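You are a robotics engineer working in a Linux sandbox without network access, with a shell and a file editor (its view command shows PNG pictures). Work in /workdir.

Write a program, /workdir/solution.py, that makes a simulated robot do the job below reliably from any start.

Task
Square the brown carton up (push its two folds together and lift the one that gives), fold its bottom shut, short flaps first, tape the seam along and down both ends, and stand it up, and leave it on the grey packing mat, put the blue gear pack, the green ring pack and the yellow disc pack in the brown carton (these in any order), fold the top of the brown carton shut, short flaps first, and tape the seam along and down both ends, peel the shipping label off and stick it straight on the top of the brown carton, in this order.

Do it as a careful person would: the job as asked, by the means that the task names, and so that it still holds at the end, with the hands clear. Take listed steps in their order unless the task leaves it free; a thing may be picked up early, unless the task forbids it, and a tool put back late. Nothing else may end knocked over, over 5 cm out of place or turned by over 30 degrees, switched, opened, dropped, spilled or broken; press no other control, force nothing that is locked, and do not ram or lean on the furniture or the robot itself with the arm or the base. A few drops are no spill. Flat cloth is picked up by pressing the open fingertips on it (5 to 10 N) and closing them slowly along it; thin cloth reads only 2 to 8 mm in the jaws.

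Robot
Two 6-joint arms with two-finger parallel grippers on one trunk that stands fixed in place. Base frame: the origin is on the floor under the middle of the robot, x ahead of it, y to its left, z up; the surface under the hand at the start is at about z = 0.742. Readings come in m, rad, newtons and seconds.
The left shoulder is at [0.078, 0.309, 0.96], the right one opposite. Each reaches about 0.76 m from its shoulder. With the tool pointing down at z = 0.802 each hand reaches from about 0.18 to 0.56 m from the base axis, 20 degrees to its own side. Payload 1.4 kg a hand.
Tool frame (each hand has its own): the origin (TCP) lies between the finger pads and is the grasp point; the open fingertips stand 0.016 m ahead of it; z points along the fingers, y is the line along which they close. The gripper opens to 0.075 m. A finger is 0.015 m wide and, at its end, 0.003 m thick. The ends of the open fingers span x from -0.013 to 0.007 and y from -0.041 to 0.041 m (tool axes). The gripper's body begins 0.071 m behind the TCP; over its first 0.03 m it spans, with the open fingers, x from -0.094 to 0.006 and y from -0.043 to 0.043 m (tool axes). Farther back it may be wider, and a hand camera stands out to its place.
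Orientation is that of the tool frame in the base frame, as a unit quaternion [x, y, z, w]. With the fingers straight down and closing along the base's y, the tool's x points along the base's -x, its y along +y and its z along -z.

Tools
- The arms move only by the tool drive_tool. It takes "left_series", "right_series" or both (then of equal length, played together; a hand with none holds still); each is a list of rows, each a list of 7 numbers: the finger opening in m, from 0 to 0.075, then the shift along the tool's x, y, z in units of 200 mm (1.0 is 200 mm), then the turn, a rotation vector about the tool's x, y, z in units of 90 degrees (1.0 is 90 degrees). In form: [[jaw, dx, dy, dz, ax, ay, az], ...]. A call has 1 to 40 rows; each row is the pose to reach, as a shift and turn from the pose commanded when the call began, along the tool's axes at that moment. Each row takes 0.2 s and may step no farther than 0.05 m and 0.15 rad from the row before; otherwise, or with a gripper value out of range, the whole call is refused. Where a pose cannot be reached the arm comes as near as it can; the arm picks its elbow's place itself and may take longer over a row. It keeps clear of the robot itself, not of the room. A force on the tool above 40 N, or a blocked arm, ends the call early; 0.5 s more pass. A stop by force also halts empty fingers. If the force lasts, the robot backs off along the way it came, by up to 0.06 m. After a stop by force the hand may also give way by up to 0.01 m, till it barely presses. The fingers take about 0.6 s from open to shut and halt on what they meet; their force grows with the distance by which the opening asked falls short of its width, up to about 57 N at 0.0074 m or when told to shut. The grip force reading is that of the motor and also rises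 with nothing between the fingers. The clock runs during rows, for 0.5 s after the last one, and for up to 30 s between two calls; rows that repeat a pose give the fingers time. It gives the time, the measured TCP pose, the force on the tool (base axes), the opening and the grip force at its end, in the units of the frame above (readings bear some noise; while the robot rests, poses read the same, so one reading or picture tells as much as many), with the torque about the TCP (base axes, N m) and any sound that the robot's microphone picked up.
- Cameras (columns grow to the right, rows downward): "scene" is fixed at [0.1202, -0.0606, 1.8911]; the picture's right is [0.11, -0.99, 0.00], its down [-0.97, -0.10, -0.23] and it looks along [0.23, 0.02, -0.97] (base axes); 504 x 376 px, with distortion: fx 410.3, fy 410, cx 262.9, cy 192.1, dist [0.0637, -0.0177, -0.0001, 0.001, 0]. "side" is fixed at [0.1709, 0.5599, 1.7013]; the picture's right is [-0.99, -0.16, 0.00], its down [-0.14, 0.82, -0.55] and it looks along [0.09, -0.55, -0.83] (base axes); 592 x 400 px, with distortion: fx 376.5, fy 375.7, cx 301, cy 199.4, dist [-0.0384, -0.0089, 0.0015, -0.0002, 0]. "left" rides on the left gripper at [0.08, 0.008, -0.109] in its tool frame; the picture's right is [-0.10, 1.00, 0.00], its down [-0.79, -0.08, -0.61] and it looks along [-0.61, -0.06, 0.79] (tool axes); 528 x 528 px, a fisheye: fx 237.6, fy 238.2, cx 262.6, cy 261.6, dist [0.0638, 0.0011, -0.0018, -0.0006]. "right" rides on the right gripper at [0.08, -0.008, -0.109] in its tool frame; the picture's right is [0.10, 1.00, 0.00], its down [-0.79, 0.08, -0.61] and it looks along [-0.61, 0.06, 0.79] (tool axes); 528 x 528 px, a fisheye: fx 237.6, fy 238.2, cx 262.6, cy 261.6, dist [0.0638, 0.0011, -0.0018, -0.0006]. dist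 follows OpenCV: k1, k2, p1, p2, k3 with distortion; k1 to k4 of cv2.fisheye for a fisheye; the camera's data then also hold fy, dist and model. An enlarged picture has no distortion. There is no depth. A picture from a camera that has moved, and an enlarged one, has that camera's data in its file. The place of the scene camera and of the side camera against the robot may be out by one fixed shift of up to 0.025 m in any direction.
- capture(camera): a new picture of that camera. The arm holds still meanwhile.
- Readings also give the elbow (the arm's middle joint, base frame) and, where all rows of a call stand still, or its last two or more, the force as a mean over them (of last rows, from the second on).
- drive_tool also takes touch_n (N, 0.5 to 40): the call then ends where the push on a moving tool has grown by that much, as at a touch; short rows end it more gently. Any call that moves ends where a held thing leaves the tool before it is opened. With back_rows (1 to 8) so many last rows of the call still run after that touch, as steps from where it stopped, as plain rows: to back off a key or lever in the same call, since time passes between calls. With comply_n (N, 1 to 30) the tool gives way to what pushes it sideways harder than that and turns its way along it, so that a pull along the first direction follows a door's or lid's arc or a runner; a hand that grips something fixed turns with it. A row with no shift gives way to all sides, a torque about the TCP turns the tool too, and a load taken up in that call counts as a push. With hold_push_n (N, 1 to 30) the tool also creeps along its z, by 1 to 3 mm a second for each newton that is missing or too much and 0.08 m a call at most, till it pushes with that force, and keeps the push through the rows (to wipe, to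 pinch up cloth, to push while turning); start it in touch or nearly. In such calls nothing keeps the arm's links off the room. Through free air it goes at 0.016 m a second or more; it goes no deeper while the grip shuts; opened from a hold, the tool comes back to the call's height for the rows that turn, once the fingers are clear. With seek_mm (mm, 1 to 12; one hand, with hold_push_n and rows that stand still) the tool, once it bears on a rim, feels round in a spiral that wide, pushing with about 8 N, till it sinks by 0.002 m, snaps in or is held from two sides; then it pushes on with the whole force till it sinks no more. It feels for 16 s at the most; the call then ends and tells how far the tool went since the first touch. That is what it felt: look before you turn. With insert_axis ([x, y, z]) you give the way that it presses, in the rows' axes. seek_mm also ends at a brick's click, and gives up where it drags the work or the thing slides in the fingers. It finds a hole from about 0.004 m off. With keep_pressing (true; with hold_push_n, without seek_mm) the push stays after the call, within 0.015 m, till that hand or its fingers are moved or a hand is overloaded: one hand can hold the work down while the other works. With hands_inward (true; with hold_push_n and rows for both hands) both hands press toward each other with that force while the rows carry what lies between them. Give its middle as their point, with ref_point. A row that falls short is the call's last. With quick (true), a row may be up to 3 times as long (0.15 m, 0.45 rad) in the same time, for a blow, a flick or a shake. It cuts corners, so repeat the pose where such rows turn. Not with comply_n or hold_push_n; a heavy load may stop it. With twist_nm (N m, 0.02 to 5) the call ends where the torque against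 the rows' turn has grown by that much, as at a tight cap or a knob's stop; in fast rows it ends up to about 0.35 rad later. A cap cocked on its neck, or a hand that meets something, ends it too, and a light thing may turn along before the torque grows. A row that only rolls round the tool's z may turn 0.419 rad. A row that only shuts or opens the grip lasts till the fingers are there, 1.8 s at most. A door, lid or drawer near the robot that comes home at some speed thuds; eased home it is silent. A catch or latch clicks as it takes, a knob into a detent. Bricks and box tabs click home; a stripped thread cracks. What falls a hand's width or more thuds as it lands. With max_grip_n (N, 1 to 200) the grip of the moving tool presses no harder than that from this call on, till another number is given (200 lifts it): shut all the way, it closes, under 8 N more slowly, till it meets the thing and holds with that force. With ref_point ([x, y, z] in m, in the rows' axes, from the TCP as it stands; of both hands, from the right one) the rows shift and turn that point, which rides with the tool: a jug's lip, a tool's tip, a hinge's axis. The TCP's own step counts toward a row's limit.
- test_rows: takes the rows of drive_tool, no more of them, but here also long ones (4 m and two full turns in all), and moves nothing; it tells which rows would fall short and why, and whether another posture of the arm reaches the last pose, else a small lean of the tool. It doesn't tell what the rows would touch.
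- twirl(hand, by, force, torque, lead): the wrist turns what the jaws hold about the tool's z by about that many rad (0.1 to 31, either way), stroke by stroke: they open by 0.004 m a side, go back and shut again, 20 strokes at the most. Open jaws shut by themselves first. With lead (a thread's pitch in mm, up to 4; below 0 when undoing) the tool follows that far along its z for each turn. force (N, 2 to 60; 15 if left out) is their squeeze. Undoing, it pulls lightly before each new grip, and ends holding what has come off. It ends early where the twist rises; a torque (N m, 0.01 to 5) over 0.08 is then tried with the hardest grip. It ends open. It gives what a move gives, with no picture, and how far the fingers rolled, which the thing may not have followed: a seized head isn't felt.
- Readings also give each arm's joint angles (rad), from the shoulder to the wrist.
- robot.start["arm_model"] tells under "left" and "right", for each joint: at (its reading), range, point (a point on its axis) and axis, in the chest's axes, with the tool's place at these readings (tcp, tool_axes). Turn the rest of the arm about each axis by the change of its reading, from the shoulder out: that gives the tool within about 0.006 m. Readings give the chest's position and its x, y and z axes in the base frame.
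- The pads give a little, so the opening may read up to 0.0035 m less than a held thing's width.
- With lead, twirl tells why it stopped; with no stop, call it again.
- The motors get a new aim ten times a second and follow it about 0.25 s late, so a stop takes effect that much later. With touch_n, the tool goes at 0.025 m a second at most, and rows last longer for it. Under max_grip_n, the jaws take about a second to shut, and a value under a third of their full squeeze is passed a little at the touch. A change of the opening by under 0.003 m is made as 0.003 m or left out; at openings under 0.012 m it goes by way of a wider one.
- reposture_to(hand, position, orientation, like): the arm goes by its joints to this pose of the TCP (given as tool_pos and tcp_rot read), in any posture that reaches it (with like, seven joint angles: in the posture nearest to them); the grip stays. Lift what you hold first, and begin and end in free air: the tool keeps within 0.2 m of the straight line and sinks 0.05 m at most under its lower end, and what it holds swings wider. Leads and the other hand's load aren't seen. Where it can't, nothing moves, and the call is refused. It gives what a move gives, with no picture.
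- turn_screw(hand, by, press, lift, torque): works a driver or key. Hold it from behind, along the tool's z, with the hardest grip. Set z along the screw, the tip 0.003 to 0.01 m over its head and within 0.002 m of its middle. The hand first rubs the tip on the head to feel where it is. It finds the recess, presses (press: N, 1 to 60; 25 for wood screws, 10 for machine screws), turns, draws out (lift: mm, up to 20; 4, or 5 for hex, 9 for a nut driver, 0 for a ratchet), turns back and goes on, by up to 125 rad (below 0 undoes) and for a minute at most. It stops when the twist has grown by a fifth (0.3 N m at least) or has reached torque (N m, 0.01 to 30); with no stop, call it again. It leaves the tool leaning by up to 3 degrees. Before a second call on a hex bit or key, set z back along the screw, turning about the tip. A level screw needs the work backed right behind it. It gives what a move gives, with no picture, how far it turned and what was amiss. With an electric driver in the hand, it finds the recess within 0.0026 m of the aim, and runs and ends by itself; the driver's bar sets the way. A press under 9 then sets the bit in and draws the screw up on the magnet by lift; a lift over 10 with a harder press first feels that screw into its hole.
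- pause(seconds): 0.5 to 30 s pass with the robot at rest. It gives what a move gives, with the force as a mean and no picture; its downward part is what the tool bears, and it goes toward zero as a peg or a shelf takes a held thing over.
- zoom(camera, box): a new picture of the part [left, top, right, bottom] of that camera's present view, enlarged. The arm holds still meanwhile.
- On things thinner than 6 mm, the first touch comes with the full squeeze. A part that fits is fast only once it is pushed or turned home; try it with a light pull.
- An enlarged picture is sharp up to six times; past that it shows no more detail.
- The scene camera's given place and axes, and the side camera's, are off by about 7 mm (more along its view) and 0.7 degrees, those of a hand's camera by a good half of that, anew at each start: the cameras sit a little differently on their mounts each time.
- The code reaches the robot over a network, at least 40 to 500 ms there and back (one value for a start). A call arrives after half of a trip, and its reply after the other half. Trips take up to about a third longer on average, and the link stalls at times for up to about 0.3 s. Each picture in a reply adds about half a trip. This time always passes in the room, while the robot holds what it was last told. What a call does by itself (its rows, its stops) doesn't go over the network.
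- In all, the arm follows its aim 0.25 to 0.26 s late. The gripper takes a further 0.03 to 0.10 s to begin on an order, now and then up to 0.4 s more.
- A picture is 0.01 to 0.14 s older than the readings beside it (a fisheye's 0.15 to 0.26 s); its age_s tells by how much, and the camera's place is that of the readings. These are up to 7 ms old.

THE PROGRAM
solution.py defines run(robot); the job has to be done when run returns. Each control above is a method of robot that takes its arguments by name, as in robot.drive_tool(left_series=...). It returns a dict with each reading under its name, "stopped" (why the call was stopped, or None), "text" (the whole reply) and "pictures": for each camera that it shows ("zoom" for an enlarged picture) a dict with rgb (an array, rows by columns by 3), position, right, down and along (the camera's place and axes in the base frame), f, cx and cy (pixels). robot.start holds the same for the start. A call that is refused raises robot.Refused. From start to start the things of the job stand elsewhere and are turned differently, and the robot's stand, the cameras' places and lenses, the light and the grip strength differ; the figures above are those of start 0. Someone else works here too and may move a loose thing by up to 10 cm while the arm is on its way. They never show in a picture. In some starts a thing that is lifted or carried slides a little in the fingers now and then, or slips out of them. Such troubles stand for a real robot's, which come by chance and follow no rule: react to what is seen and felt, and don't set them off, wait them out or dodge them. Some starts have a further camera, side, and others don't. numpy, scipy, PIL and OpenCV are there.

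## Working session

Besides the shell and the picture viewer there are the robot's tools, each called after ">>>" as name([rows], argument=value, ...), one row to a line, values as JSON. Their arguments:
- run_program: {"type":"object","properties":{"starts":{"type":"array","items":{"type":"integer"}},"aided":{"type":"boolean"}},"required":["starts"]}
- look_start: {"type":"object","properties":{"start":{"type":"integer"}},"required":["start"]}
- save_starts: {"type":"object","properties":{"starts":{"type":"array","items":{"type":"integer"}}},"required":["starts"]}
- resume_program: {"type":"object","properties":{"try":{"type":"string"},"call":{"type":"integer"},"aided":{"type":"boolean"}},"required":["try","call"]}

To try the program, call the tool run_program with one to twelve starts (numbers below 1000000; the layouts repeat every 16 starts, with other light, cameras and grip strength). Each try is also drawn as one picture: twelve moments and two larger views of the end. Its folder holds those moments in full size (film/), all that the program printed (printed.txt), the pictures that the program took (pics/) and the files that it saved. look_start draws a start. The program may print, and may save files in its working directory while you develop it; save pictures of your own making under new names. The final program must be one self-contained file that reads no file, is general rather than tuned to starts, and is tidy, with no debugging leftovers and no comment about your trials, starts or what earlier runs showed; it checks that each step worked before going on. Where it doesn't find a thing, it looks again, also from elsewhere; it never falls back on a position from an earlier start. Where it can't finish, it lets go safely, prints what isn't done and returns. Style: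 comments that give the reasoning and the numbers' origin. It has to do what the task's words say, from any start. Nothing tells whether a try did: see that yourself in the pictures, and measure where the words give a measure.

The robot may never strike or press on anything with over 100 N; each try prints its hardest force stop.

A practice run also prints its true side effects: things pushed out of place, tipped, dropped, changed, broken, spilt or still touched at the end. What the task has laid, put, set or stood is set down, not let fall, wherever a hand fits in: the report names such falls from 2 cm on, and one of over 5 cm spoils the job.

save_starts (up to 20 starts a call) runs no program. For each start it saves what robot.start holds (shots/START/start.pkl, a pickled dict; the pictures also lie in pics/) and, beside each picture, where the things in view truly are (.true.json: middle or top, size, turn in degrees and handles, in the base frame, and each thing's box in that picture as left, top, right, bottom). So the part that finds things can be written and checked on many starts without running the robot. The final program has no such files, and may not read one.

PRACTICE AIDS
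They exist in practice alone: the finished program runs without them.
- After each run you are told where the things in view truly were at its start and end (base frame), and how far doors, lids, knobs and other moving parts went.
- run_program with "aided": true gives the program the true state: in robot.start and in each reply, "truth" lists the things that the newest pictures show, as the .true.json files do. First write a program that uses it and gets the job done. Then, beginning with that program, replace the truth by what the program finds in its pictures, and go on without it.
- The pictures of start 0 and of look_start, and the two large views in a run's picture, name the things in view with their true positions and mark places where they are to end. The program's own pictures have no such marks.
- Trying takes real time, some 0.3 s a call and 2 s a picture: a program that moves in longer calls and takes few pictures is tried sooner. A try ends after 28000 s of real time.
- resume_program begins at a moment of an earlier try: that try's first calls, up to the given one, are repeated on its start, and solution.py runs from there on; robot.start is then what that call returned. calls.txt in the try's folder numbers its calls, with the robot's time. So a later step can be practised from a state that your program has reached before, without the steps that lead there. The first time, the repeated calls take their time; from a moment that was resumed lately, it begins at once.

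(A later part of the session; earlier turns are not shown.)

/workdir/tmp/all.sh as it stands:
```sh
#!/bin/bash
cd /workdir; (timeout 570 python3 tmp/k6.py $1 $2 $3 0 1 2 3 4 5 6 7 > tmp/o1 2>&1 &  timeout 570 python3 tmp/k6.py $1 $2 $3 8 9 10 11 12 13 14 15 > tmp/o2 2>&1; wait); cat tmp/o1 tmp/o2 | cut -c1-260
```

```bash
cd /workdir; tmp/all.sh 0 5 19 | sed 's/1\.00/1/g; s/0\././g' | cut -c1-260
```

```text
   strip [-.89 .01 .46]
   strip [.69 -.49 .53]
   strip [-.86 .06 .50]
   strip [.74 -.46 .49]
0 [440 -165 794] 1:[1] 6:[1 1 .93 1] 7:[.81 .96] 8:[.74] 9:[.62] 10:[1 1 .98] 11:[] 12:[1 1 .90] 13:[.88 .46 .46 1 .28 1] 14:[.38 .38 1] 15:[.60 .59 1] 16:[1] 17:[.78] 18:[.61] 19:[.72] 20:[.83 1 1.0
   strip [-.86 -.11 .50]
   strip [.64 -.53 .55]
   strip [-.89 .05 .45]
   strip [.59 -.29 .75]
1 [440 -210 794] 1:[] 6:[1 1 1 1] 7:[.77 .99] 8:[.80] 9:[.64] 10:[1 .79 1] 11:[] 12:[1 .78 .95] 13:[1 .43 .43 1 .25 1] 14:[1 .35 .35 1] 15:[1 .60 .60 1] 16:[1] 17:[.83] 18:[.71] 19:[.78] 20:[.85 .
   strip [-.87 .09 .48]
   strip [.70 -.49 .53]
   strip [-.86 -.05 .52]
   strip [.69 -.44 .57]
2 [440 -210 794] 1:[1] 6:[1 1 .93 1] 7:[.75 .81] 8:[.89] 9:[.69] 10:[1 .89 1] 11:[] 12:[1 .74 .91] 13:[1 .43 .43 1 .25 1] 14:[.35 .35 1] 15:[.60 .60 1] 16:[.95] 17:[.81] 18:[.71] 19:[.60] 20:[.85 1 1.0
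   strip [-.89 .01 .46]
   strip [.69 -.49 .53]
   strip [-.88 -.06 .47]
   strip [.77 -.39 .50]
3 [440 -165 794] 1:[] 6:[1 1 .92 1] 7:[.80 .82] 8:[.94] 9:[.81] 10:[1 1 1 1] 11:[] 12:[1 .99 .92] 13:[.46 .46 1 .28 1] 14:[1 .38 .38 1] 15:[1 .60 .60 1] 16:[.94] 17:[.82] 18:[.62] 19:[.65] 20:[.83 1.
   strip [-.88 -.14 .45]
   strip [.74 -.38 .55]
   strip [-.88 -.13 .46]
   strip [.76 -.49 .42]
4 [510 -165 794] 1:[1] 6:[1 1 .93 1] 7:[.77 .96] 8:[.74] 9:[.62] 10:[1 1 1 1] 11:[] 12:[1 .99 .46] 13:[.44 .44 .62 .26 .98] 14:[1 .36 .36 .93] 15:[1 .60 .60 1] 16:[.95] 17:[.82] 18:[.65] 19:[.79] 20:[.4
   strip [-.87 -.13 .48]
   strip [.53 -.70 .48]
   strip [-.86 -.02 .51]
   strip [.68 -.57 .46]
5 [460 -260 794] 1:[-3.51 1] 6:[.95 1 .94 1] 7:[.76 .94] 8:[.77] 9:[.60] 10:[1 1 .45 1] 11:[] 12:[1 .50 .93] 13:[.41 .41 1 .22 1] 14:[.32 .32 1] 15:[1 .60 .60 1] 16:[.98] 17:[.78] 18:[.80] 19:[.91] 20:[.
   strip [-.86 .18 .47]
   strip [.69 -.53 .50]
   strip [-.86 -.02 .51]
   strip [.73 -.13 .67]
6 [440 -165 794] 1:[] 6:[1 1 .92 1] 7:[.80 .82] 8:[.94] 9:[.81] 10:[1 1 1] 11:[] 12:[1 1 1] 13:[.73 .46 .46 1 .28 .94] 14:[1 .38 .38 1] 15:[1 .60 .60 1] 16:[1] 17:[.82] 18:[.57] 19:[.80] 20:[.83 1.
   strip [-.86 -.10 .50]
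   strip [.68 -.48 .56]
   strip [-.85 -.05 .52]
   strip [.73 -.45 .52]
7 [510 -210 794] 1:[1] 6:[1 1 .93 1] 7:[.75 .81] 8:[.89] 9:[.69] 10:[1 1 .92 1] 11:[] 12:[1 .69 .56] 13:[1 .42 .42 .61 .24 1] 14:[1 .33 .34 1] 15:[.60 .60 .60] 16:[1] 17:[.81] 18:[.86] 19:[.67] 20:[1.0
   strip [-.89 .01 .46]
   strip [.69 -.49 .53]
   strip [-.90 .04 .43]
   strip [.74 -.39 .55]
8 [440 -165 794] 1:[] 6:[1 1 .92 1] 7:[.80 .82] 8:[.94] 9:[.81] 10:[1 1 1 1] 11:[] 12:[1 .99 .92] 13:[.46 .46 1 .28 1] 14:[1 .38 .38 1] 15:[1 .60 .59 1] 16:[.97] 17:[.77] 18:[.63] 19:[.66] 20:[.47 1.
   strip [-.89 .01 .46]
   strip [.69 -.49 .53]
   strip [-.88 .07 .47]
   strip [.75 -.40 .52]
9 [440 -165 794] 1:[] 6:[1 1 .92 1] 7:[.80 .82] 8:[.94] 9:[.81] 10:[1 1 1 1] 11:[] 12:[1 .99 .92] 13:[1 .46 .46 1 .28 .91] 14:[1 .38 .38 1] 15:[.80 .59 .60 .91] 16:[.92] 17:[.81] 18:[.67] 19:[.76] 20:[.
   strip [-.83 -.17 .54]
   strip [.69 -.49 .53]
   strip [-.83 -.20 .51]
   strip [.74 -.33 .59]
10 [440 -165 794] 1:[] 6:[1 1 .92 1] 7:[.80 .82] 8:[.94] 9:[.81] 10:[1 1 1 1] 11:[] 12:[1 .99 .92] 13:[1 .46 .46 1 .28 .91] 14:[1 .38 .38 1] 15:[1 .60 .60 .92] 16:[.91] 17:[.83] 18:[.63] 19:[.75] 20:[0
   strip [-.88 -.12 .46]
   strip [.72 -.37 .59]
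   strip [-.85 -.09 .53]
   strip [.71 -.43 .56]
11 [440 -165 794] 1:[1] 6:[1 1 .92 1] 7:[.74 .80] 8:[.84] 9:[.56] 10:[1 1 1 1] 11:[] 12:[1 1 .98] 13:[.46 .46 1 .28 .89] 14:[.38 .38 1] 15:[1 .60 .60 1] 16:[.95] 17:[.84] 18:[.59] 19:[.73] 20:[.80 1.
   strip [-.87 .03 .49]
   strip [.74 -.38 .55]
   strip [-.90 -.03 .44]
   strip [.68 -.37 .63]
12 [440 -165 794] 1:[1] 6:[1 1 .93 1] 7:[.81 .96] 8:[.74] 9:[.62] 10:[1 1 1 1] 11:[] 12:[1 .97 1] 13:[.46 .46 1 .28 1] 14:[.66 .38 .38 .92] 15:[1 .60 .59 .97] 16:[.97] 17:[.79] 18:[.59] 19:[.82] 20:[.
   strip [-.89 .01 .46]
   strip [.69 -.49 .53]
   strip [-.85 -.10 .51]
   strip [.77 -.37 .52]
13 [440 -165 794] 1:[] 6:[1 1 .92 1] 7:[.80 .82] 8:[.94] 9:[.81] 10:[1 1 1 1] 11:[] 12:[1 .99 .92] 13:[1 .46 .46 1 .28 1] 14:[.38 .38 1] 15:[1 .59 .60 1] 16:[.97] 17:[.74] 18:[.62] 19:[.74] 20:[.82 1
   strip [-.83 .21 .51]
   strip [.64 -.53 .55]
   strip [-.85 .10 .52]
   strip [.67 -.20 .72]
14 [440 -210 794] 1:[] 6:[1 1 1 1] 7:[.77 .99] 8:[.80] 9:[.64] 10:[1 .79 1] 11:[] 12:[1 .78 .95] 13:[.43 .43 .43 1 .25 1] 14:[1 .35 .35 1] 15:[.60 .60 1] 16:[1] 17:[.80] 18:[.73] 19:[.64] 20:[.85 .91 1
   strip [-.86 .18 .47]
   strip [.69 -.53 .50]
   strip [-.88 .16 .44]
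   strip [.77 -.20 .61]
15 [440 -165 794] 1:[] 6:[1 1 .92 1] 7:[.80 .82] 8:[.94] 9:[.81] 10:[1 1 1] 11:[] 12:[1 1 1] 13:[1 .46 .46 1 .29 1] 14:[.38 .37 1] 15:[.59 .60 1] 16:[.91] 17:[.80] 18:[.60] 19:[.73] 20:[.82 1 1] 
```

>>> run_program(starts=[16,20,21,34,39,40,43,46,25,31,33,22], aided=true)

```text
start 16: the program ran to its end; ended at 648 s after 361 calls; force stops 0; side effects: pk carton right is still touched; pk carton left is still touched; picture: runs/104_start16/film.png
truly, at the start (base frame, m): brown carton middle [0.372, -0.163, 0.744], turned -104.0 degrees; grey packing mat top [0.385, -0.25, 0.742], turned -90.0 degrees; blue gear pack middle [0.348, 0.047, 0.754], turned -89.0 degrees; brown carton inside top [0.328, -0.152, 0.82], turned -104.0 degrees; green ring pack middle [0.223, 0.098, 0.755], turned -176.0 degrees; yellow disc pack middle [0.422, 0.076, 0.754], turned -21.0 degrees; shipping label middle [0.505, 0.128, 0.815], turned -121.0 degrees; brown carton left wall middle [0.38, -0.129, 0.75], turned to 2.0 degrees (shut 90.0, open 0.0); brown carton front bottom flap middle [0.285, -0.141, 0.744], turned to 0.0 degrees (shut 90.0, open 0.0); brown carton left bottom flap middle [0.298, -0.108, 0.75], turned to 0.0 degrees (shut 90.0, open 0.0); brown carton back wall middle [0.335, -0.309, 0.753], turned to 178.0 degrees (shut 90.0, open 0.0); brown carton front top flap middle [0.458, -0.185, 0.744], turned to 0.0 degrees (shut 90.0, open 0.0); brown carton left top flap middle [0.463, -0.15, 0.75], turned to 0.0 degrees (shut 90.0, open 0.0); brown carton back bottom flap middle [0.249, -0.287, 0.753], turned to 0.0 degrees (shut 90.0, open 0.0); brown carton back top flap middle [0.421, -0.33, 0.753], turned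 to 0.0 degrees (shut 90.0, open 0.0); brown carton right wall middle [0.326, -0.343, 0.746], turned to 2.0 degrees (shut 90.0, open 0.0)
truly, at the end (base frame, m): brown carton middle [0.387, -0.184, 0.868], turned -84.0 degrees; grey packing mat top [0.385, -0.25, 0.742], turned -90.0 degrees; blue gear pack middle [0.348, 0.047, 0.754], turned -89.0 degrees; brown carton inside top [0.463, -0.176, 0.913], turned -84.0 degrees; green ring pack middle [0.223, 0.098, 0.755], turned -176.0 degrees; yellow disc pack middle [0.422, 0.076, 0.754], turned -21.0 degrees; shipping label middle [0.505, 0.128, 0.815], turned -121.0 degrees; brown carton left wall middle [0.452, -0.068, 0.868], turned to 87.4 degrees (shut 90.0, open 0.0); brown carton right wall middle [0.476, -0.29, 0.868], turned to 87.4 degrees (shut 90.0, open 0.0); brown carton left bottom flap middle [0.454, -0.105, 0.909], turned to 99.1 degrees (shut 90.0, open 0.0); brown carton right bottom flap middle [0.473, -0.253, 0.907], turned to 102.3 degrees (shut 90.0, open 0.0); brown carton right top flap middle [0.476, -0.29, 0.784], turned to -0.0 degrees (shut 90.0, open 0.0); brown carton left top flap middle [0.452, -0.068, 0.784], turned to 1.0 degrees (shut 90.0, open 0.0); brown carton front bottom flap middle [0.425, -0.18, 0.919], turned to 90.5 degrees (shut 90.0, open 0.0); brown carton back bottom flap middle [0.502, -0.178, 0.919], turned to 90.5 degrees (shut 90.0, open 0.0); brown carton back wall middle [0.54, -0.174, 0.868], turned to 92.6 degrees (shut 90.0, open 0.0)
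truly, parts that move: brown carton left wall turns from 90 (shut) to 0 (open) degrees: 2 at the start, 2 to 92.5 on the way, 87.4 at the end; brown carton front bottom flap turns from 90 (shut) to 0 (open) degrees: 0 at the start, -5.7 to 90.5 on the way, 90.5 at the end; brown carton left bottom flap turns from 90 (shut) to 0 (open) degrees: 0 at the start, 0 to 172 on the way, 99.1 at the end; brown carton back wall turns from 90 (shut) to 0 (open) degrees: 178 at the start, 45 to 178 on the way, 92.6 at the end; brown carton front top flap turns from 90 (shut) to 0 (open) degrees: 0 at the start, -0.6 to 3 on the way, 1.5 at the end; brown carton left top flap turns from 90 (shut) to 0 (open) degrees: 0 at the start, 0 to 1.3 on the way, 1 at the end; brown carton back bottom flap turns from 90 (shut) to 0 (open) degrees: 0 at the start, -20.6 to 90.6 on the way, 90.5 at the end; brown carton back top flap turns from 90 (shut) to 0 (open) degrees: 0 at the start, -1.2 to 3.4 on the way, 1.8 at the end
361 END , **k)
                ~^^^^^^^^^
  File "solution.py", line 1741, in roll_over
    lead(0, 1, step=0.004)
    ~~~~^^^^^^^^^^^^^^^^^^
  File "solution.py", line 1732, in lead
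    swung(rig)  #dev
    ~~~~~^^^^^
  File "solution.py", line 2833, in swung
    r = rig.read(rig.robot.capture(camera='scene')); t = SPY[0].truth['brown carton']; print('   swing %.1f' % r['time'], fmt(t['centre']), t['yaw'], t['tilt'], *(a.name[0] + fmt(-a.lag()) for a in rig.arms))
                                                                                                               ~^^^^^^^^
KeyError: 'time'

361 END real 1040 cpu 29

start 20: the program ran to its end; ended at 971 s after 579 calls; force stops 0; side effects: pk carton right is still touched; pk carton left is still touched; picture: runs/104_start20/film.png
truly, at the start (base frame, m): brown carton middle [0.564, -0.257, 0.744], turned -126.0 degrees; grey packing mat top [0.585, -0.25, 0.742], turned -90.0 degrees; blue gear pack middle [0.452, 0.23, 0.754], turned -51.0 degrees; brown carton inside top [0.528, -0.231, 0.82], turned -126.0 degrees; green ring pack middle [0.476, 0.001, 0.756], turned 156.0 degrees; yellow disc pack middle [0.484, 0.089, 0.754], turned 75.0 degrees; shipping label middle [0.686, 0.073, 0.815], turned -78.0 degrees; brown carton back bottom flap middle [0.405, -0.327, 0.753], turned to 0.0 degrees (shut 90.0, open 0.0); brown carton front bottom flap middle [0.492, -0.205, 0.744], turned to 0.0 degrees (shut 90.0, open 0.0); brown carton right bottom flap middle [0.387, -0.358, 0.746], turned to -0.0 degrees (shut 90.0, open 0.0); brown carton left bottom flap middle [0.516, -0.179, 0.75], turned to 0.0 degrees (shut 90.0, open 0.0); brown carton back wall middle [0.477, -0.379, 0.753], turned to 178.0 degrees (shut 90.0, open 0.0); brown carton right wall middle [0.456, -0.408, 0.746], turned to 2.0 degrees (shut 90.0, open 0.0); brown carton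 left wall middle [0.585, -0.229, 0.75], turned to 2.0 degrees (shut 90.0, open 0.0)
truly, at the end (base frame, m): brown carton middle [0.363, -0.189, 0.866], turned -86.0 degrees; grey packing mat top [0.585, -0.25, 0.742], turned -90.0 degrees; blue gear pack middle [0.452, 0.23, 0.754], turned -51.0 degrees; brown carton inside top [0.439, -0.183, 0.912], turned -86.0 degrees; green ring pack middle [0.406, 0.023, 0.755], turned 161.0 degrees; yellow disc pack middle [0.484, 0.089, 0.754], turned 75.0 degrees; shipping label middle [0.686, 0.073, 0.815], turned -78.0 degrees; brown carton left wall middle [0.432, -0.075, 0.867], turned to 87.4 degrees (shut 90.0, open 0.0); brown carton right wall middle [0.448, -0.298, 0.867], turned to 87.4 degrees (shut 90.0, open 0.0); brown carton left bottom flap middle [0.432, -0.113, 0.911], turned to 95.5 degrees (shut 90.0, open 0.0); brown carton right bottom flap middle [0.446, -0.26, 0.908], turned to 98.8 degrees (shut 90.0, open 0.0); brown carton right top flap middle [0.449, -0.298, 0.783], turned to -0.0 degrees (shut 90.0, open 0.0); brown carton left top flap middle [0.433, -0.075, 0.783], turned to 0.0 degrees (shut 90.0, open 0.0); brown carton front bottom flap middle [0.4, -0.186, 0.917], turned to 90.4 degrees (shut 90.0, open 0.0); brown carton back bottom flap middle [0.478, -0.187, 0.918], turned to 90.4 degrees (shut 90.0, open 0.0); brown carton back wall middle [0.517, -0.184, 0.868], turned to 92.6 degrees (shut 90.0, open 0.0)
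truly, parts that move: brown carton back bottom flap turns from 90 (shut) to 0 (open) degrees: 0 at the start, -15.7 to 90.6 on the way, 90.4 at the end; brown carton front bottom flap turns from 90 (shut) to 0 (open) degrees: 0 at the start, -5.3 to 90.5 on the way, 90.4 at the end; brown carton right bottom flap turns from 90 (shut) to 0 (open) degrees: -0 at the start, -0 to 172 on the way, 98.8 at the end; brown carton left bottom flap turns from 90 (shut) to 0 (open) degrees: 0 at the start, 0 to 172 on the way, 95.5 at the end; brown carton back wall turns from 90 (shut) to 0 (open) degrees: 178 at the start, 45 to 178 on the way, 92.6 at the end; brown carton right wall turns from 90 (shut) to 0 (open) degrees: 2 at the start, 2 to 135 on the way, 87.4 at the end; brown carton left wall turns from 90 (shut) to 0 (open) degrees: 2 at the start, 2 to 135 on the way, 87.4 at the end; brown carton back top flap turns from 90 (shut) to 0 (open) degrees: 0 at the start, 0 to 9.7 on the way, 1.3 at the end
180 'fold the left bottom flap': the left flap is caught.
270 'fold the left bottom flap': the left flap is caught.
579 END , **k)
                ~^^^^^^^^^
  File "solution.py", line 1741, in roll_over
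    lead(0, 1, step=0.004)
    ~~~~^^^^^^^^^^^^^^^^^^
  File "solution.py", line 1732, in lead
    swung(rig)  #dev
    ~~~~~^^^^^
  File "solution.py", line 2833, in swung
    r = rig.read(rig.robot.capture(camera='scene')); t = SPY[0].truth['brown carton']; print('   swing %.1f' % r['time'], fmt(t['centre']), t['yaw'], t['tilt'], *(a.name[0] + fmt(-a.lag()) for a in rig.arms))
                                                                                                               ~^^^^^^^^
KeyError: 'time'

579 END real 1478 cpu 39

start 21: the program ran to its end; ended at 1468 s after 699 calls; force stops 0; side effects: none; picture: runs/104_start21/film.png
truly, at the start (base frame, m): brown carton middle [0.535, -0.275, 0.744], turned -90.0 degrees; grey packing mat top [0.535, -0.35, 0.742], turned -90.0 degrees; blue gear pack middle [0.576, -0.059, 0.754], turned 70.0 degrees; brown carton inside top [0.49, -0.275, 0.82], turned -90.0 degrees; green ring pack middle [0.374, -0.03, 0.755], turned 34.0 degrees; yellow disc pack middle [0.514, 0.106, 0.754], turned 22.0 degrees; shipping label middle [0.631, -0.04, 0.815], turned -90.0 degrees; brown carton front bottom flap middle [0.446, -0.275, 0.744], turned to 0.0 degrees (shut 90.0, open 0.0); brown carton left bottom flap middle [0.45, -0.24, 0.75], turned to 0.0 degrees (shut 90.0, open 0.0); brown carton back bottom flap middle [0.446, -0.425, 0.753], turned to 0.0 degrees (shut 90.0, open 0.0); brown carton right bottom flap middle [0.45, -0.46, 0.746], turned to -0.0 degrees (shut 90.0, open 0.0); brown carton left wall middle [0.535, -0.24, 0.75], turned to 2.0 degrees (shut 90.0, open 0.0); brown carton back wall middle [0.535, -0.425, 0.753], turned to 178.0 degrees (shut 90.0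, open 0.0); brown carton right wall middle [0.535, -0.46, 0.746], turned to 2.0 degrees (shut 90.0, open 0.0); brown carton left top flap middle [0.62, -0.24, 0.75], turned to 0.0 degrees (shut 90.0, open 0.0); brown carton front top flap middle [0.624, -0.275, 0.744], turned to 0.0 degrees (shut 90.0, open 0.0)
truly, at the end (base frame, m): brown carton middle [0.357, -0.263, 0.866], turned -86.0 degrees; grey packing mat top [0.535, -0.35, 0.742], turned -90.0 degrees; blue gear pack middle [0.354, 0.118, 0.754], turned -22.0 degrees; brown carton inside top [0.433, -0.257, 0.912], turned -86.0 degrees; green ring pack middle [0.374, -0.03, 0.755], turned 34.0 degrees; yellow disc pack middle [0.514, 0.106, 0.754], turned 22.0 degrees; shipping label middle [0.631, -0.04, 0.815], turned -90.0 degrees; brown carton right bottom flap middle [0.437, -0.33, 0.907], turned to 100.4 degrees (shut 90.0, open 0.0); brown carton front bottom flap middle [0.386, -0.261, 0.941], turned to 52.6 degrees (shut 90.0, open 0.0); brown carton right wall middle [0.441, -0.367, 0.867], turned to 91.4 degrees (shut 90.0, open 0.0); brown carton back bottom flap middle [0.478, -0.25, 0.941], turned to 53.6 degrees (shut 90.0, open 0.0); brown carton right top flap middle [0.442, -0.367, 0.783], turned to 0.0 degrees (shut 90.0, open 0.0); brown carton front top flap middle [0.358, -0.262, 0.778], turned to 0.7 degrees (shut 90.0, open 0.0); brown carton left bottom flap middle [0.428, -0.181, 0.906], turned to 101.7 degrees (shut 90.0, open 0.0); red tape gun middle [0.403, -0.677, 0.769], turned 24.0 degrees; brown carton back wall middle [0.51, -0.248, 0.868], turned to 88.6 degrees (shut 90.0, open 0.0)
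truly, parts that move: brown carton front bottom flap turns from 90 (shut) to 0 (open) degrees: 0 at the start, -4.9 to 91 on the way, 52.6 at the end; brown carton left bottom flap turns from 90 (shut) to 0 (open) degrees: 0 at the start, 0 to 172 on the way, 101.7 at the end; brown carton back bottom flap turns from 90 (shut) to 0 (open) degrees: 0 at the start, -15.2 to 91 on the way, 53.6 at the end; brown carton right bottom flap turns from 90 (shut) to 0 (open) degrees: -0 at the start, -0 to 172 on the way, 100.4 at the end; brown carton left wall turns from 90 (shut) to 0 (open) degrees: 2 at the start, 2 to 93.4 on the way, 91.4 at the end; brown carton back wall turns from 90 (shut) to 0 (open) degrees: 178 at the start, 45 to 178 on the way, 88.6 at the end; brown carton right wall turns from 90 (shut) to 0 (open) degrees: 2 at the start, 2 to 135 on the way, 91.4 at the end; brown carton left top flap turns from 90 (shut) to 0 (open) degrees: 0 at the start, 0 to 1 on the way, 0.7 at the end
292 'tape the bottom': a move was cut short (stopped in row 1 (left hand): the held thing left the tool; the commanded pose is now t
396 'tape the bottom': the gun is caught.
401 'tape the bottom': the right hand finds no free way.
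484 'tape the bottom': the gun is caught.
489 'tape the bottom': the right hand finds no free way.
581 'tape the bottom': the gun is caught.
665 'tape the bottom': the gun is caught.
670 'tape the bottom': the right hand finds no free way.
699 Not done: tape the bottom; lay the gun aside; stand the carton up; put the green pack in; put the blue pack in; put the yellow pack in; fold the left 
699 END real 2291 cpu 134

start 34: the program ran to its end; ended at 940 s after 491 calls; force stops 0; side effects: pk carton right is still touched; pk carton left is still touched; picture: runs/104_start34/film.png
truly, at the start (base frame, m): brown carton middle [0.45, -0.28, 0.744], turned -101.0 degrees; grey packing mat top [0.385, -0.3, 0.742], turned -90.0 degrees; blue gear pack middle [0.442, -0.063, 0.755], turned -12.0 degrees; brown carton inside top [0.406, -0.272, 0.82], turned -101.0 degrees; green ring pack middle [0.429, 0.231, 0.755], turned 88.0 degrees; yellow disc pack middle [0.406, 0.057, 0.754], turned 133.0 degrees; shipping label middle [0.552, -0.006, 0.815], turned -116.0 degrees; brown carton left bottom flap middle [0.373, -0.23, 0.75], turned to 0.0 degrees (shut 90.0, open 0.0); brown carton front bottom flap middle [0.363, -0.263, 0.744], turned to 0.0 degrees (shut 90.0, open 0.0); brown carton left wall middle [0.457, -0.246, 0.75], turned to 2.0 degrees (shut 90.0, open 0.0); brown carton back bottom flap middle [0.334, -0.41, 0.753], turned to 0.0 degrees (shut 90.0, open 0.0); brown carton left top flap middle [0.54, -0.262, 0.75], turned to 0.0 degrees (shut 90.0, open 0.0); brown carton back wall middle [0.421, -0.427, 0.753], turned to 178.0 degrees (shut 90.0, open 0.0); brown carton front top flap middle [0.537, -0.297, 0.744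], turned to 0.0 degrees (shut 90.0, open 0.0); brown carton back top flap middle [0.509, -0.444, 0.753], turned to 0.0 degrees (shut 90.0, open 0.0); label feeder middle [0.606, -0.033, 0.777], turned -116.0 degrees
truly, at the end (base frame, m): brown carton middle [0.388, -0.22, 0.868], turned -85.0 degrees; grey packing mat top [0.385, -0.3, 0.742], turned -90.0 degrees; blue gear pack middle [0.272, -0.002, 0.754], turned -90.0 degrees; brown carton inside top [0.464, -0.213, 0.913], turned -85.0 degrees; green ring pack middle [0.429, 0.231, 0.755], turned 88.0 degrees; yellow disc pack middle [0.406, 0.057, 0.754], turned 133.0 degrees; shipping label middle [0.561, 0.024, 0.815], turned -126.0 degrees; brown carton left wall middle [0.456, -0.105, 0.868], turned to 87.4 degrees (shut 90.0, open 0.0); brown carton right wall middle [0.473, -0.328, 0.868], turned to 87.4 degrees (shut 90.0, open 0.0); brown carton right top flap middle [0.473, -0.329, 0.784], turned to -1.0 degrees (shut 90.0, open 0.0); brown carton left bottom flap middle [0.457, -0.143, 0.909], turned to 100.1 degrees (shut 90.0, open 0.0); brown carton left top flap middle [0.456, -0.11, 0.784], turned to 7.8 degrees (shut 90.0, open 0.0); brown carton right bottom flap middle [0.472, -0.291, 0.909], turned to 99.2 degrees (shut 90.0, open 0.0); brown carton front bottom flap middle [0.426, -0.216, 0.921], turned to 86.9 degrees (shut 90.0, open 0.0); brown carton back bottom flap middle [0.503, -0.217, 0.921], turned to 86.5 degrees (shut 90.0, open 0.0); brown carton back wall middle [0.541, -0.214, 0.868], turned to 92.6 degrees (shut 90.0, open 0.0)
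truly, parts that move: brown carton left bottom flap turns from 90 (shut) to 0 (open) degrees: 0 at the start, -0.6 to 172 on the way, 100.1 at the end; brown carton front bottom flap turns from 90 (shut) to 0 (open) degrees: 0 at the start, -5.1 to 86.9 on the way, 86.9 at the end; brown carton left wall turns from 90 (shut) to 0 (open) degrees: 2 at the start, 2 to 131.8 on the way, 87.4 at the end; brown carton back bottom flap turns from 90 (shut) to 0 (open) degrees: 0 at the start, -22.8 to 86.6 on the way, 86.5 at the end; brown carton left top flap turns from 90 (shut) to 0 (open) degrees: 0 at the start, -0.1 to 22.2 on the way, 7.8 at the end; brown carton back wall turns from 90 (shut) to 0 (open) degrees: 178 at the start, 48.2 to 178 on the way, 92.6 at the end; brown carton front top flap turns from 90 (shut) to 0 (open) degrees: 0 at the start, -1 to 2.5 on the way, -0.1 at the end; brown carton back top flap turns from 90 (shut) to 0 (open) degrees: 0 at the start, -14.3 to 3.8 on the way, 0.8 at the end
491 END , **k)
                ~^^^^^^^^^
  File "solution.py", line 1741, in roll_over
    lead(0, 1, step=0.004)
    ~~~~^^^^^^^^^^^^^^^^^^
  File "solution.py", line 1732, in lead
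    swung(rig)  #dev
    ~~~~~^^^^^
  File "solution.py", line 2833, in swung
    r = rig.read(rig.robot.capture(camera='scene')); t = SPY[0].truth['brown carton']; print('   swing %.1f' % r['time'], fmt(t['centre']), t['yaw'], t['tilt'], *(a.name[0] + fmt(-a.lag()) for a in rig.arms))
                                                                                                               ~^^^^^^^^
KeyError: 'time'

491 END real 1560 cpu 42

start 39: the program ran to its end; ended at 979 s after 555 calls; force stops 0; side effects: pk carton right is still touched; pk carton left is still touched; picture: runs/104_start39/film.png
truly, at the start (base frame, m): brown carton middle [0.526, -0.276, 0.744], turned -77.0 degrees; grey packing mat top [0.585, -0.3, 0.742], turned -90.0 degrees; blue gear pack middle [0.556, 0.147, 0.754], turned 41.0 degrees; brown carton inside top [0.483, -0.286, 0.82], turned -77.0 degrees; green ring pack middle [0.411, 0.105, 0.755], turned -96.0 degrees; yellow disc pack middle [0.506, -0.044, 0.754], turned 150.0 degrees; shipping label middle [0.747, 0.015, 0.815], turned -85.0 degrees; brown carton left bottom flap middle [0.435, -0.261, 0.75], turned to 0.0 degrees (shut 90.0, open 0.0); brown carton front bottom flap middle [0.439, -0.296, 0.744], turned to 0.0 degrees (shut 90.0, open 0.0); brown carton left wall middle [0.518, -0.242, 0.75], turned to 2.0 degrees (shut 90.0, open 0.0); brown carton back bottom flap middle [0.473, -0.442, 0.753], turned to 0.0 degrees (shut 90.0, open 0.0); brown carton left top flap middle [0.601, -0.223, 0.75], turned to 0.0 degrees (shut 90.0, open 0.0); brown carton front top flap middle [0.613, -0.256, 0.744], turned to 0.0 degrees (shut 90.0, open 0.0); brown carton right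 bottom flap middle [0.485, -0.475, 0.746], turned to -0.0 degrees (shut 90.0, open 0.0); brown carton back wall middle [0.56, -0.422, 0.753], turned to 178.0 degrees (shut 90.0, open 0.0); brown carton right wall middle [0.567, -0.457, 0.746], turned to 2.0 degrees (shut 90.0, open 0.0)
truly, at the end (base frame, m): brown carton middle [0.36, -0.221, 0.866], turned -85.0 degrees; grey packing mat top [0.585, -0.3, 0.742], turned -90.0 degrees; blue gear pack middle [0.556, 0.147, 0.754], turned 41.0 degrees; brown carton inside top [0.436, -0.214, 0.912], turned -85.0 degrees; green ring pack middle [0.411, 0.105, 0.755], turned -96.0 degrees; yellow disc pack middle [0.4, -0.015, 0.754], turned -157.0 degrees; shipping label middle [0.747, 0.015, 0.815], turned -85.0 degrees; brown carton left wall middle [0.427, -0.105, 0.867], turned to 87.9 degrees (shut 90.0, open 0.0); brown carton right wall middle [0.447, -0.328, 0.867], turned to 87.9 degrees (shut 90.0, open 0.0); brown carton left bottom flap middle [0.429, -0.143, 0.911], turned to 94.1 degrees (shut 90.0, open 0.0); brown carton right bottom flap middle [0.445, -0.29, 0.909], turned to 97.9 degrees (shut 90.0, open 0.0); brown carton right top flap middle [0.448, -0.328, 0.783], turned to 0.1 degrees (shut 90.0, open 0.0); brown carton left top flap middle [0.428, -0.105, 0.783], turned to 0.0 degrees (shut 90.0, open 0.0); brown carton front bottom flap middle [0.398, -0.218, 0.917], turned to 90.4 degrees (shut 90.0, open 0.0); brown carton back bottom flap middle [0.475, -0.216, 0.918], turned to 90.5 degrees (shut 90.0, open 0.0); brown carton back wall middle [0.514, -0.212, 0.868], turned to 92.1 degrees (shut 90.0, open 0.0)
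truly, parts that move: brown carton left bottom flap turns from 90 (shut) to 0 (open) degrees: 0 at the start, 0 to 169.6 on the way, 94.1 at the end; brown carton front bottom flap turns from 90 (shut) to 0 (open) degrees: 0 at the start, -4.8 to 90.5 on the way, 90.4 at the end; brown carton left wall turns from 90 (shut) to 0 (open) degrees: 2 at the start, 2 to 135 on the way, 87.9 at the end; brown carton back bottom flap turns from 90 (shut) to 0 (open) degrees: 0 at the start, -15.9 to 90.6 on the way, 90.5 at the end; brown carton left top flap turns from 90 (shut) to 0 (open) degrees: 0 at the start, 0 to 0 on the way, 0 at the end; brown carton front top flap turns from 90 (shut) to 0 (open) degrees: 0 at the start, -8.8 to 2.2 on the way, -0 at the end; brown carton right bottom flap turns from 90 (shut) to 0 (open) degrees: -0 at the start, -0 to 172 on the way, 97.9 at the end; brown carton back wall turns from 90 (shut) to 0 (open) degrees: 178 at the start, 45 to 178 on the way, 92.1 at the end
336 'tape the bottom': the tape doesn't take.
401 'tape the bottom': the tape doesn't take.
555 END , **k)
                ~^^^^^^^^^
  File "solution.py", line 1741, in roll_over
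    lead(0, 1, step=0.004)
    ~~~~^^^^^^^^^^^^^^^^^^
  File "solution.py", line 1732, in lead
    swung(rig)  #dev
    ~~~~~^^^^^
  File "solution.py", line 2833, in swung
    r = rig.read(rig.robot.capture(camera='scene')); t = SPY[0].truth['brown carton']; print('   swing %.1f' % r['time'], fmt(t['centre']), t['yaw'], t['tilt'], *(a.name[0] + fmt(-a.lag()) for a in rig.arms))
                                                                                                               ~^^^^^^^^
KeyError: 'time'

555 END real 1605 cpu 44

start 40: the program ran to its end; ended at 1237 s after 620 calls; force stops 0; side effects: pk carton right is still touched; pk carton left is still touched; picture: runs/104_start40/film.png
truly, at the start (base frame, m): brown carton middle [0.385, -0.125, 0.744], turned -90.0 degrees; grey packing mat top [0.385, -0.2, 0.742], turned -90.0 degrees; blue gear pack middle [0.391, 0.185, 0.754], turned 66.0 degrees; brown carton inside top [0.34, -0.125, 0.82], turned -90.0 degrees; green ring pack middle [0.282, 0.074, 0.755], turned 126.0 degrees; yellow disc pack middle [0.48, 0.23, 0.754], turned 78.0 degrees; shipping label middle [0.481, 0.11, 0.815], turned -90.0 degrees; brown carton left bottom flap middle [0.3, -0.09, 0.75], turned to 0.0 degrees (shut 90.0, open 0.0); brown carton front bottom flap middle [0.296, -0.125, 0.744], turned to 0.0 degrees (shut 90.0, open 0.0); brown carton left wall middle [0.385, -0.09, 0.75], turned to 2.0 degrees (shut 90.0, open 0.0); brown carton back bottom flap middle [0.296, -0.275, 0.753], turned to 0.0 degrees (shut 90.0, open 0.0); brown carton back wall middle [0.385, -0.275, 0.753], turned to 178.0 degrees (shut 90.0, open 0.0); brown carton left top flap middle [0.47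, -0.09, 0.75], turned to 0.0 degrees (shut 90.0, open 0.0); brown carton front top flap middle [0.474, -0.125, 0.744], turned to 0.0 degrees (shut 90.0, open 0.0); brown carton back top flap middle [0.474, -0.275, 0.753], turned to 0.0 degrees (shut 90.0, open 0.0); label feeder middle [0.541, 0.11, 0.777], turned -90.0 degrees
truly, at the end (base frame, m): brown carton middle [0.373, -0.178, 0.868], turned -86.0 degrees; grey packing mat top [0.385, -0.2, 0.742], turned -90.0 degrees; blue gear pack middle [0.391, 0.185, 0.754], turned 66.0 degrees; brown carton inside top [0.449, -0.173, 0.913], turned -86.0 degrees; green ring pack middle [0.282, 0.074, 0.755], turned 126.0 degrees; yellow disc pack middle [0.48, 0.23, 0.754], turned 78.0 degrees; shipping label middle [0.481, 0.11, 0.815], turned -90.0 degrees; brown carton left wall middle [0.443, -0.065, 0.868], turned to 87.4 degrees (shut 90.0, open 0.0); brown carton right wall middle [0.456, -0.288, 0.868], turned to 87.4 degrees (shut 90.0, open 0.0); brown carton left bottom flap middle [0.443, -0.103, 0.91], turned to 97.3 degrees (shut 90.0, open 0.0); brown carton right top flap middle [0.456, -0.288, 0.783], turned to 0.0 degrees (shut 90.0, open 0.0); brown carton right bottom flap middle [0.456, -0.251, 0.908], turned to 100.9 degrees (shut 90.0, open 0.0); brown carton left top flap middle [0.442, -0.065, 0.783], turned to -0.0 degrees (shut 90.0, open 0.0); brown carton front bottom flap middle [0.411, -0.176, 0.919], turned to 90.5 degrees (shut 90.0, open 0.0); brown carton back bottom flap middle [0.488, -0.177, 0.919], turned to 90.4 degrees (shut 90.0, open 0.0); brown carton back wall middle [0.526, -0.175, 0.868], turned to 92.6 degrees (shut 90.0, open 0.0)
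truly, parts that move: brown carton left bottom flap turns from 90 (shut) to 0 (open) degrees: 0 at the start, -0.7 to 172 on the way, 97.3 at the end; brown carton front bottom flap turns from 90 (shut) to 0 (open) degrees: 0 at the start, -5.9 to 90.5 on the way, 90.5 at the end; brown carton left wall turns from 90 (shut) to 0 (open) degrees: 2 at the start, 2 to 92.5 on the way, 87.4 at the end; brown carton back bottom flap turns from 90 (shut) to 0 (open) degrees: 0 at the start, -21.1 to 90.6 on the way, 90.4 at the end; brown carton back wall turns from 90 (shut) to 0 (open) degrees: 178 at the start, 45 to 178 on the way, 92.6 at the end; brown carton left top flap turns from 90 (shut) to 0 (open) degrees: 0 at the start, 0 to 0 on the way, -0 at the end; brown carton front top flap turns from 90 (shut) to 0 (open) degrees: 0 at the start, -13.6 to 2.5 on the way, 0.9 at the end; brown carton back top flap turns from 90 (shut) to 0 (open) degrees: 0 at the start, -0.6 to 10.2 on the way, 6.9 at the end
266 'tape the bottom': the tape doesn't take.
361 'tape the bottom': the tape doesn't take.
423 'tape the bottom': a move was cut short (stopped in row 2 (left hand): the held thing left the tool; the commanded pose is now t
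488 'tape the bottom': the tape doesn't take.
620 END , **k)
                ~^^^^^^^^^
  File "solution.py", line 1741, in roll_over
    lead(0, 1, step=0.004)
    ~~~~^^^^^^^^^^^^^^^^^^
  File "solution.py", line 1732, in lead
    swung(rig)  #dev
    ~~~~~^^^^^
  File "solution.py", line 2833, in swung
    r = rig.read(rig.robot.capture(camera='scene')); t = SPY[0].truth['brown carton']; print('   swing %.1f' % r['time'], fmt(t['centre']), t['yaw'], t['tilt'], *(a.name[0] + fmt(-a.lag()) for a in rig.arms))
                                                                                                               ~^^^^^^^^
KeyError: 'time'

620 END real 1938 cpu 60

start 43: the program ran to its end; ended at 790 s after 431 calls; force stops 1, the hardest at 40 N; side effects: pk carton right is still touched; pk carton left is still touched; picture: runs/104_start43/film.png
truly, at the start (base frame, m): brown carton middle [0.435, -0.175, 0.744], turned -90.0 degrees; grey packing mat top [0.435, -0.25, 0.742], turned -90.0 degrees; blue gear pack middle [0.463, 0.026, 0.754], turned 147.0 degrees; brown carton inside top [0.39, -0.175, 0.82], turned -90.0 degrees; green ring pack middle [0.295, 0.127, 0.755], turned 146.0 degrees; yellow disc pack middle [0.442, 0.16, 0.754], turned -160.0 degrees; shipping label middle [0.531, 0.06, 0.815], turned -90.0 degrees; brown carton left bottom flap middle [0.35, -0.14, 0.75], turned to 0.0 degrees (shut 90.0, open 0.0); brown carton front bottom flap middle [0.346, -0.175, 0.744], turned to 0.0 degrees (shut 90.0, open 0.0); brown carton left wall middle [0.435, -0.14, 0.75], turned to 2.0 degrees (shut 90.0, open 0.0); brown carton back bottom flap middle [0.346, -0.325, 0.753], turned to 0.0 degrees (shut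 90.0, open 0.0); brown carton right bottom flap middle [0.35, -0.36, 0.746], turned to -0.0 degrees (shut 90.0, open 0.0); brown carton back wall middle [0.435, -0.325, 0.753], turned to 178.0 degrees (shut 90.0, open 0.0); brown carton left top flap middle [0.52, -0.14, 0.75], turned to 0.0 degrees (shut 90.0, open 0.0); brown carton front top flap middle [0.524, -0.175, 0.744], turned to 0.0 degrees (shut 90.0, open 0.0); brown carton right wall middle [0.435, -0.36, 0.746], turned to 2.0 degrees (shut 90.0, open 0.0)
truly, at the end (base frame, m): brown carton middle [0.379, -0.175, 0.868], turned -85.0 degrees; grey packing mat top [0.435, -0.25, 0.742], turned -90.0 degrees; blue gear pack middle [0.257, 0.021, 0.754], turned 89.0 degrees; brown carton inside top [0.455, -0.168, 0.913], turned -85.0 degrees; green ring pack middle [0.295, 0.127, 0.755], turned 146.0 degrees; yellow disc pack middle [0.442, 0.16, 0.754], turned -160.0 degrees; shipping label middle [0.531, 0.06, 0.815], turned -90.0 degrees; brown carton right wall middle [0.465, -0.283, 0.868], turned to 87.4 degrees (shut 90.0, open 0.0); brown carton left wall middle [0.446, -0.06, 0.868], turned to 87.4 degrees (shut 90.0, open 0.0); brown carton right bottom flap middle [0.463, -0.245, 0.911], turned to 95.8 degrees (shut 90.0, open 0.0); brown carton left top flap middle [0.446, -0.06, 0.784], turned to 0.0 degrees (shut 90.0, open 0.0); brown carton left bottom flap middle [0.448, -0.098, 0.91], turned to 98.3 degrees (shut 90.0, open 0.0); brown carton right top flap middle [0.465, -0.283, 0.784], turned to 0.0 degrees (shut 90.0, open 0.0); brown carton front bottom flap middle [0.417, -0.171, 0.919], turned to 90.4 degrees (shut 90.0, open 0.0); brown carton back bottom flap middle [0.494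, -0.171, 0.919], turned to 90.4 degrees (shut 90.0, open 0.0); brown carton back wall middle [0.532, -0.168, 0.868], turned to 92.6 degrees (shut 90.0, open 0.0)
truly, parts that move: brown carton left bottom flap turns from 90 (shut) to 0 (open) degrees: 0 at the start, 0 to 172 on the way, 98.3 at the end; brown carton front bottom flap turns from 90 (shut) to 0 (open) degrees: 0 at the start, -5.2 to 90.5 on the way, 90.4 at the end; brown carton left wall turns from 90 (shut) to 0 (open) degrees: 2 at the start, 2 to 92.5 on the way, 87.4 at the end; brown carton back bottom flap turns from 90 (shut) to 0 (open) degrees: 0 at the start, -19.7 to 90.5 on the way, 90.4 at the end; brown carton right bottom flap turns from 90 (shut) to 0 (open) degrees: -0 at the start, -3.5 to 172 on the way, 95.8 at the end; brown carton back wall turns from 90 (shut) to 0 (open) degrees: 178 at the start, 45 to 178 on the way, 92.6 at the end; brown carton left top flap turns from 90 (shut) to 0 (open) degrees: 0 at the start, 0 to 0 on the way, 0 at the end; brown carton front top flap turns from 90 (shut) to 0 (open) degrees: 0 at the start, -0.3 to 2.2 on the way, 0.3 at the end
42 'make room': the blue pack wasn't caught.
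101 'square the carton up': spoilt.
310 'tape the bottom': a move was cut short (stopped in row 1 (right hand): the force on the tool passed its limit at 40 N (the read
431 END , **k)
                ~^^^^^^^^^
  File "solution.py", line 1741, in roll_over
    lead(0, 1, step=0.004)
    ~~~~^^^^^^^^^^^^^^^^^^
  File "solution.py", line 1732, in lead
    swung(rig)  #dev
    ~~~~~^^^^^
  File "solution.py", line 2833, in swung
    r = rig.read(rig.robot.capture(camera='scene')); t = SPY[0].truth['brown carton']; print('   swing %.1f' % r['time'], fmt(t['centre']), t['yaw'], t['tilt'], *(a.name[0] + fmt(-a.lag()) for a in rig.arms))
                                                                                                               ~^^^^^^^^
KeyError: 'time'

431 END real 1257 cpu 35

start 46: the program ran to its end; ended at 2083 s after 862 calls; force stops 0; side effects: none; picture: runs/104_start46/film.png
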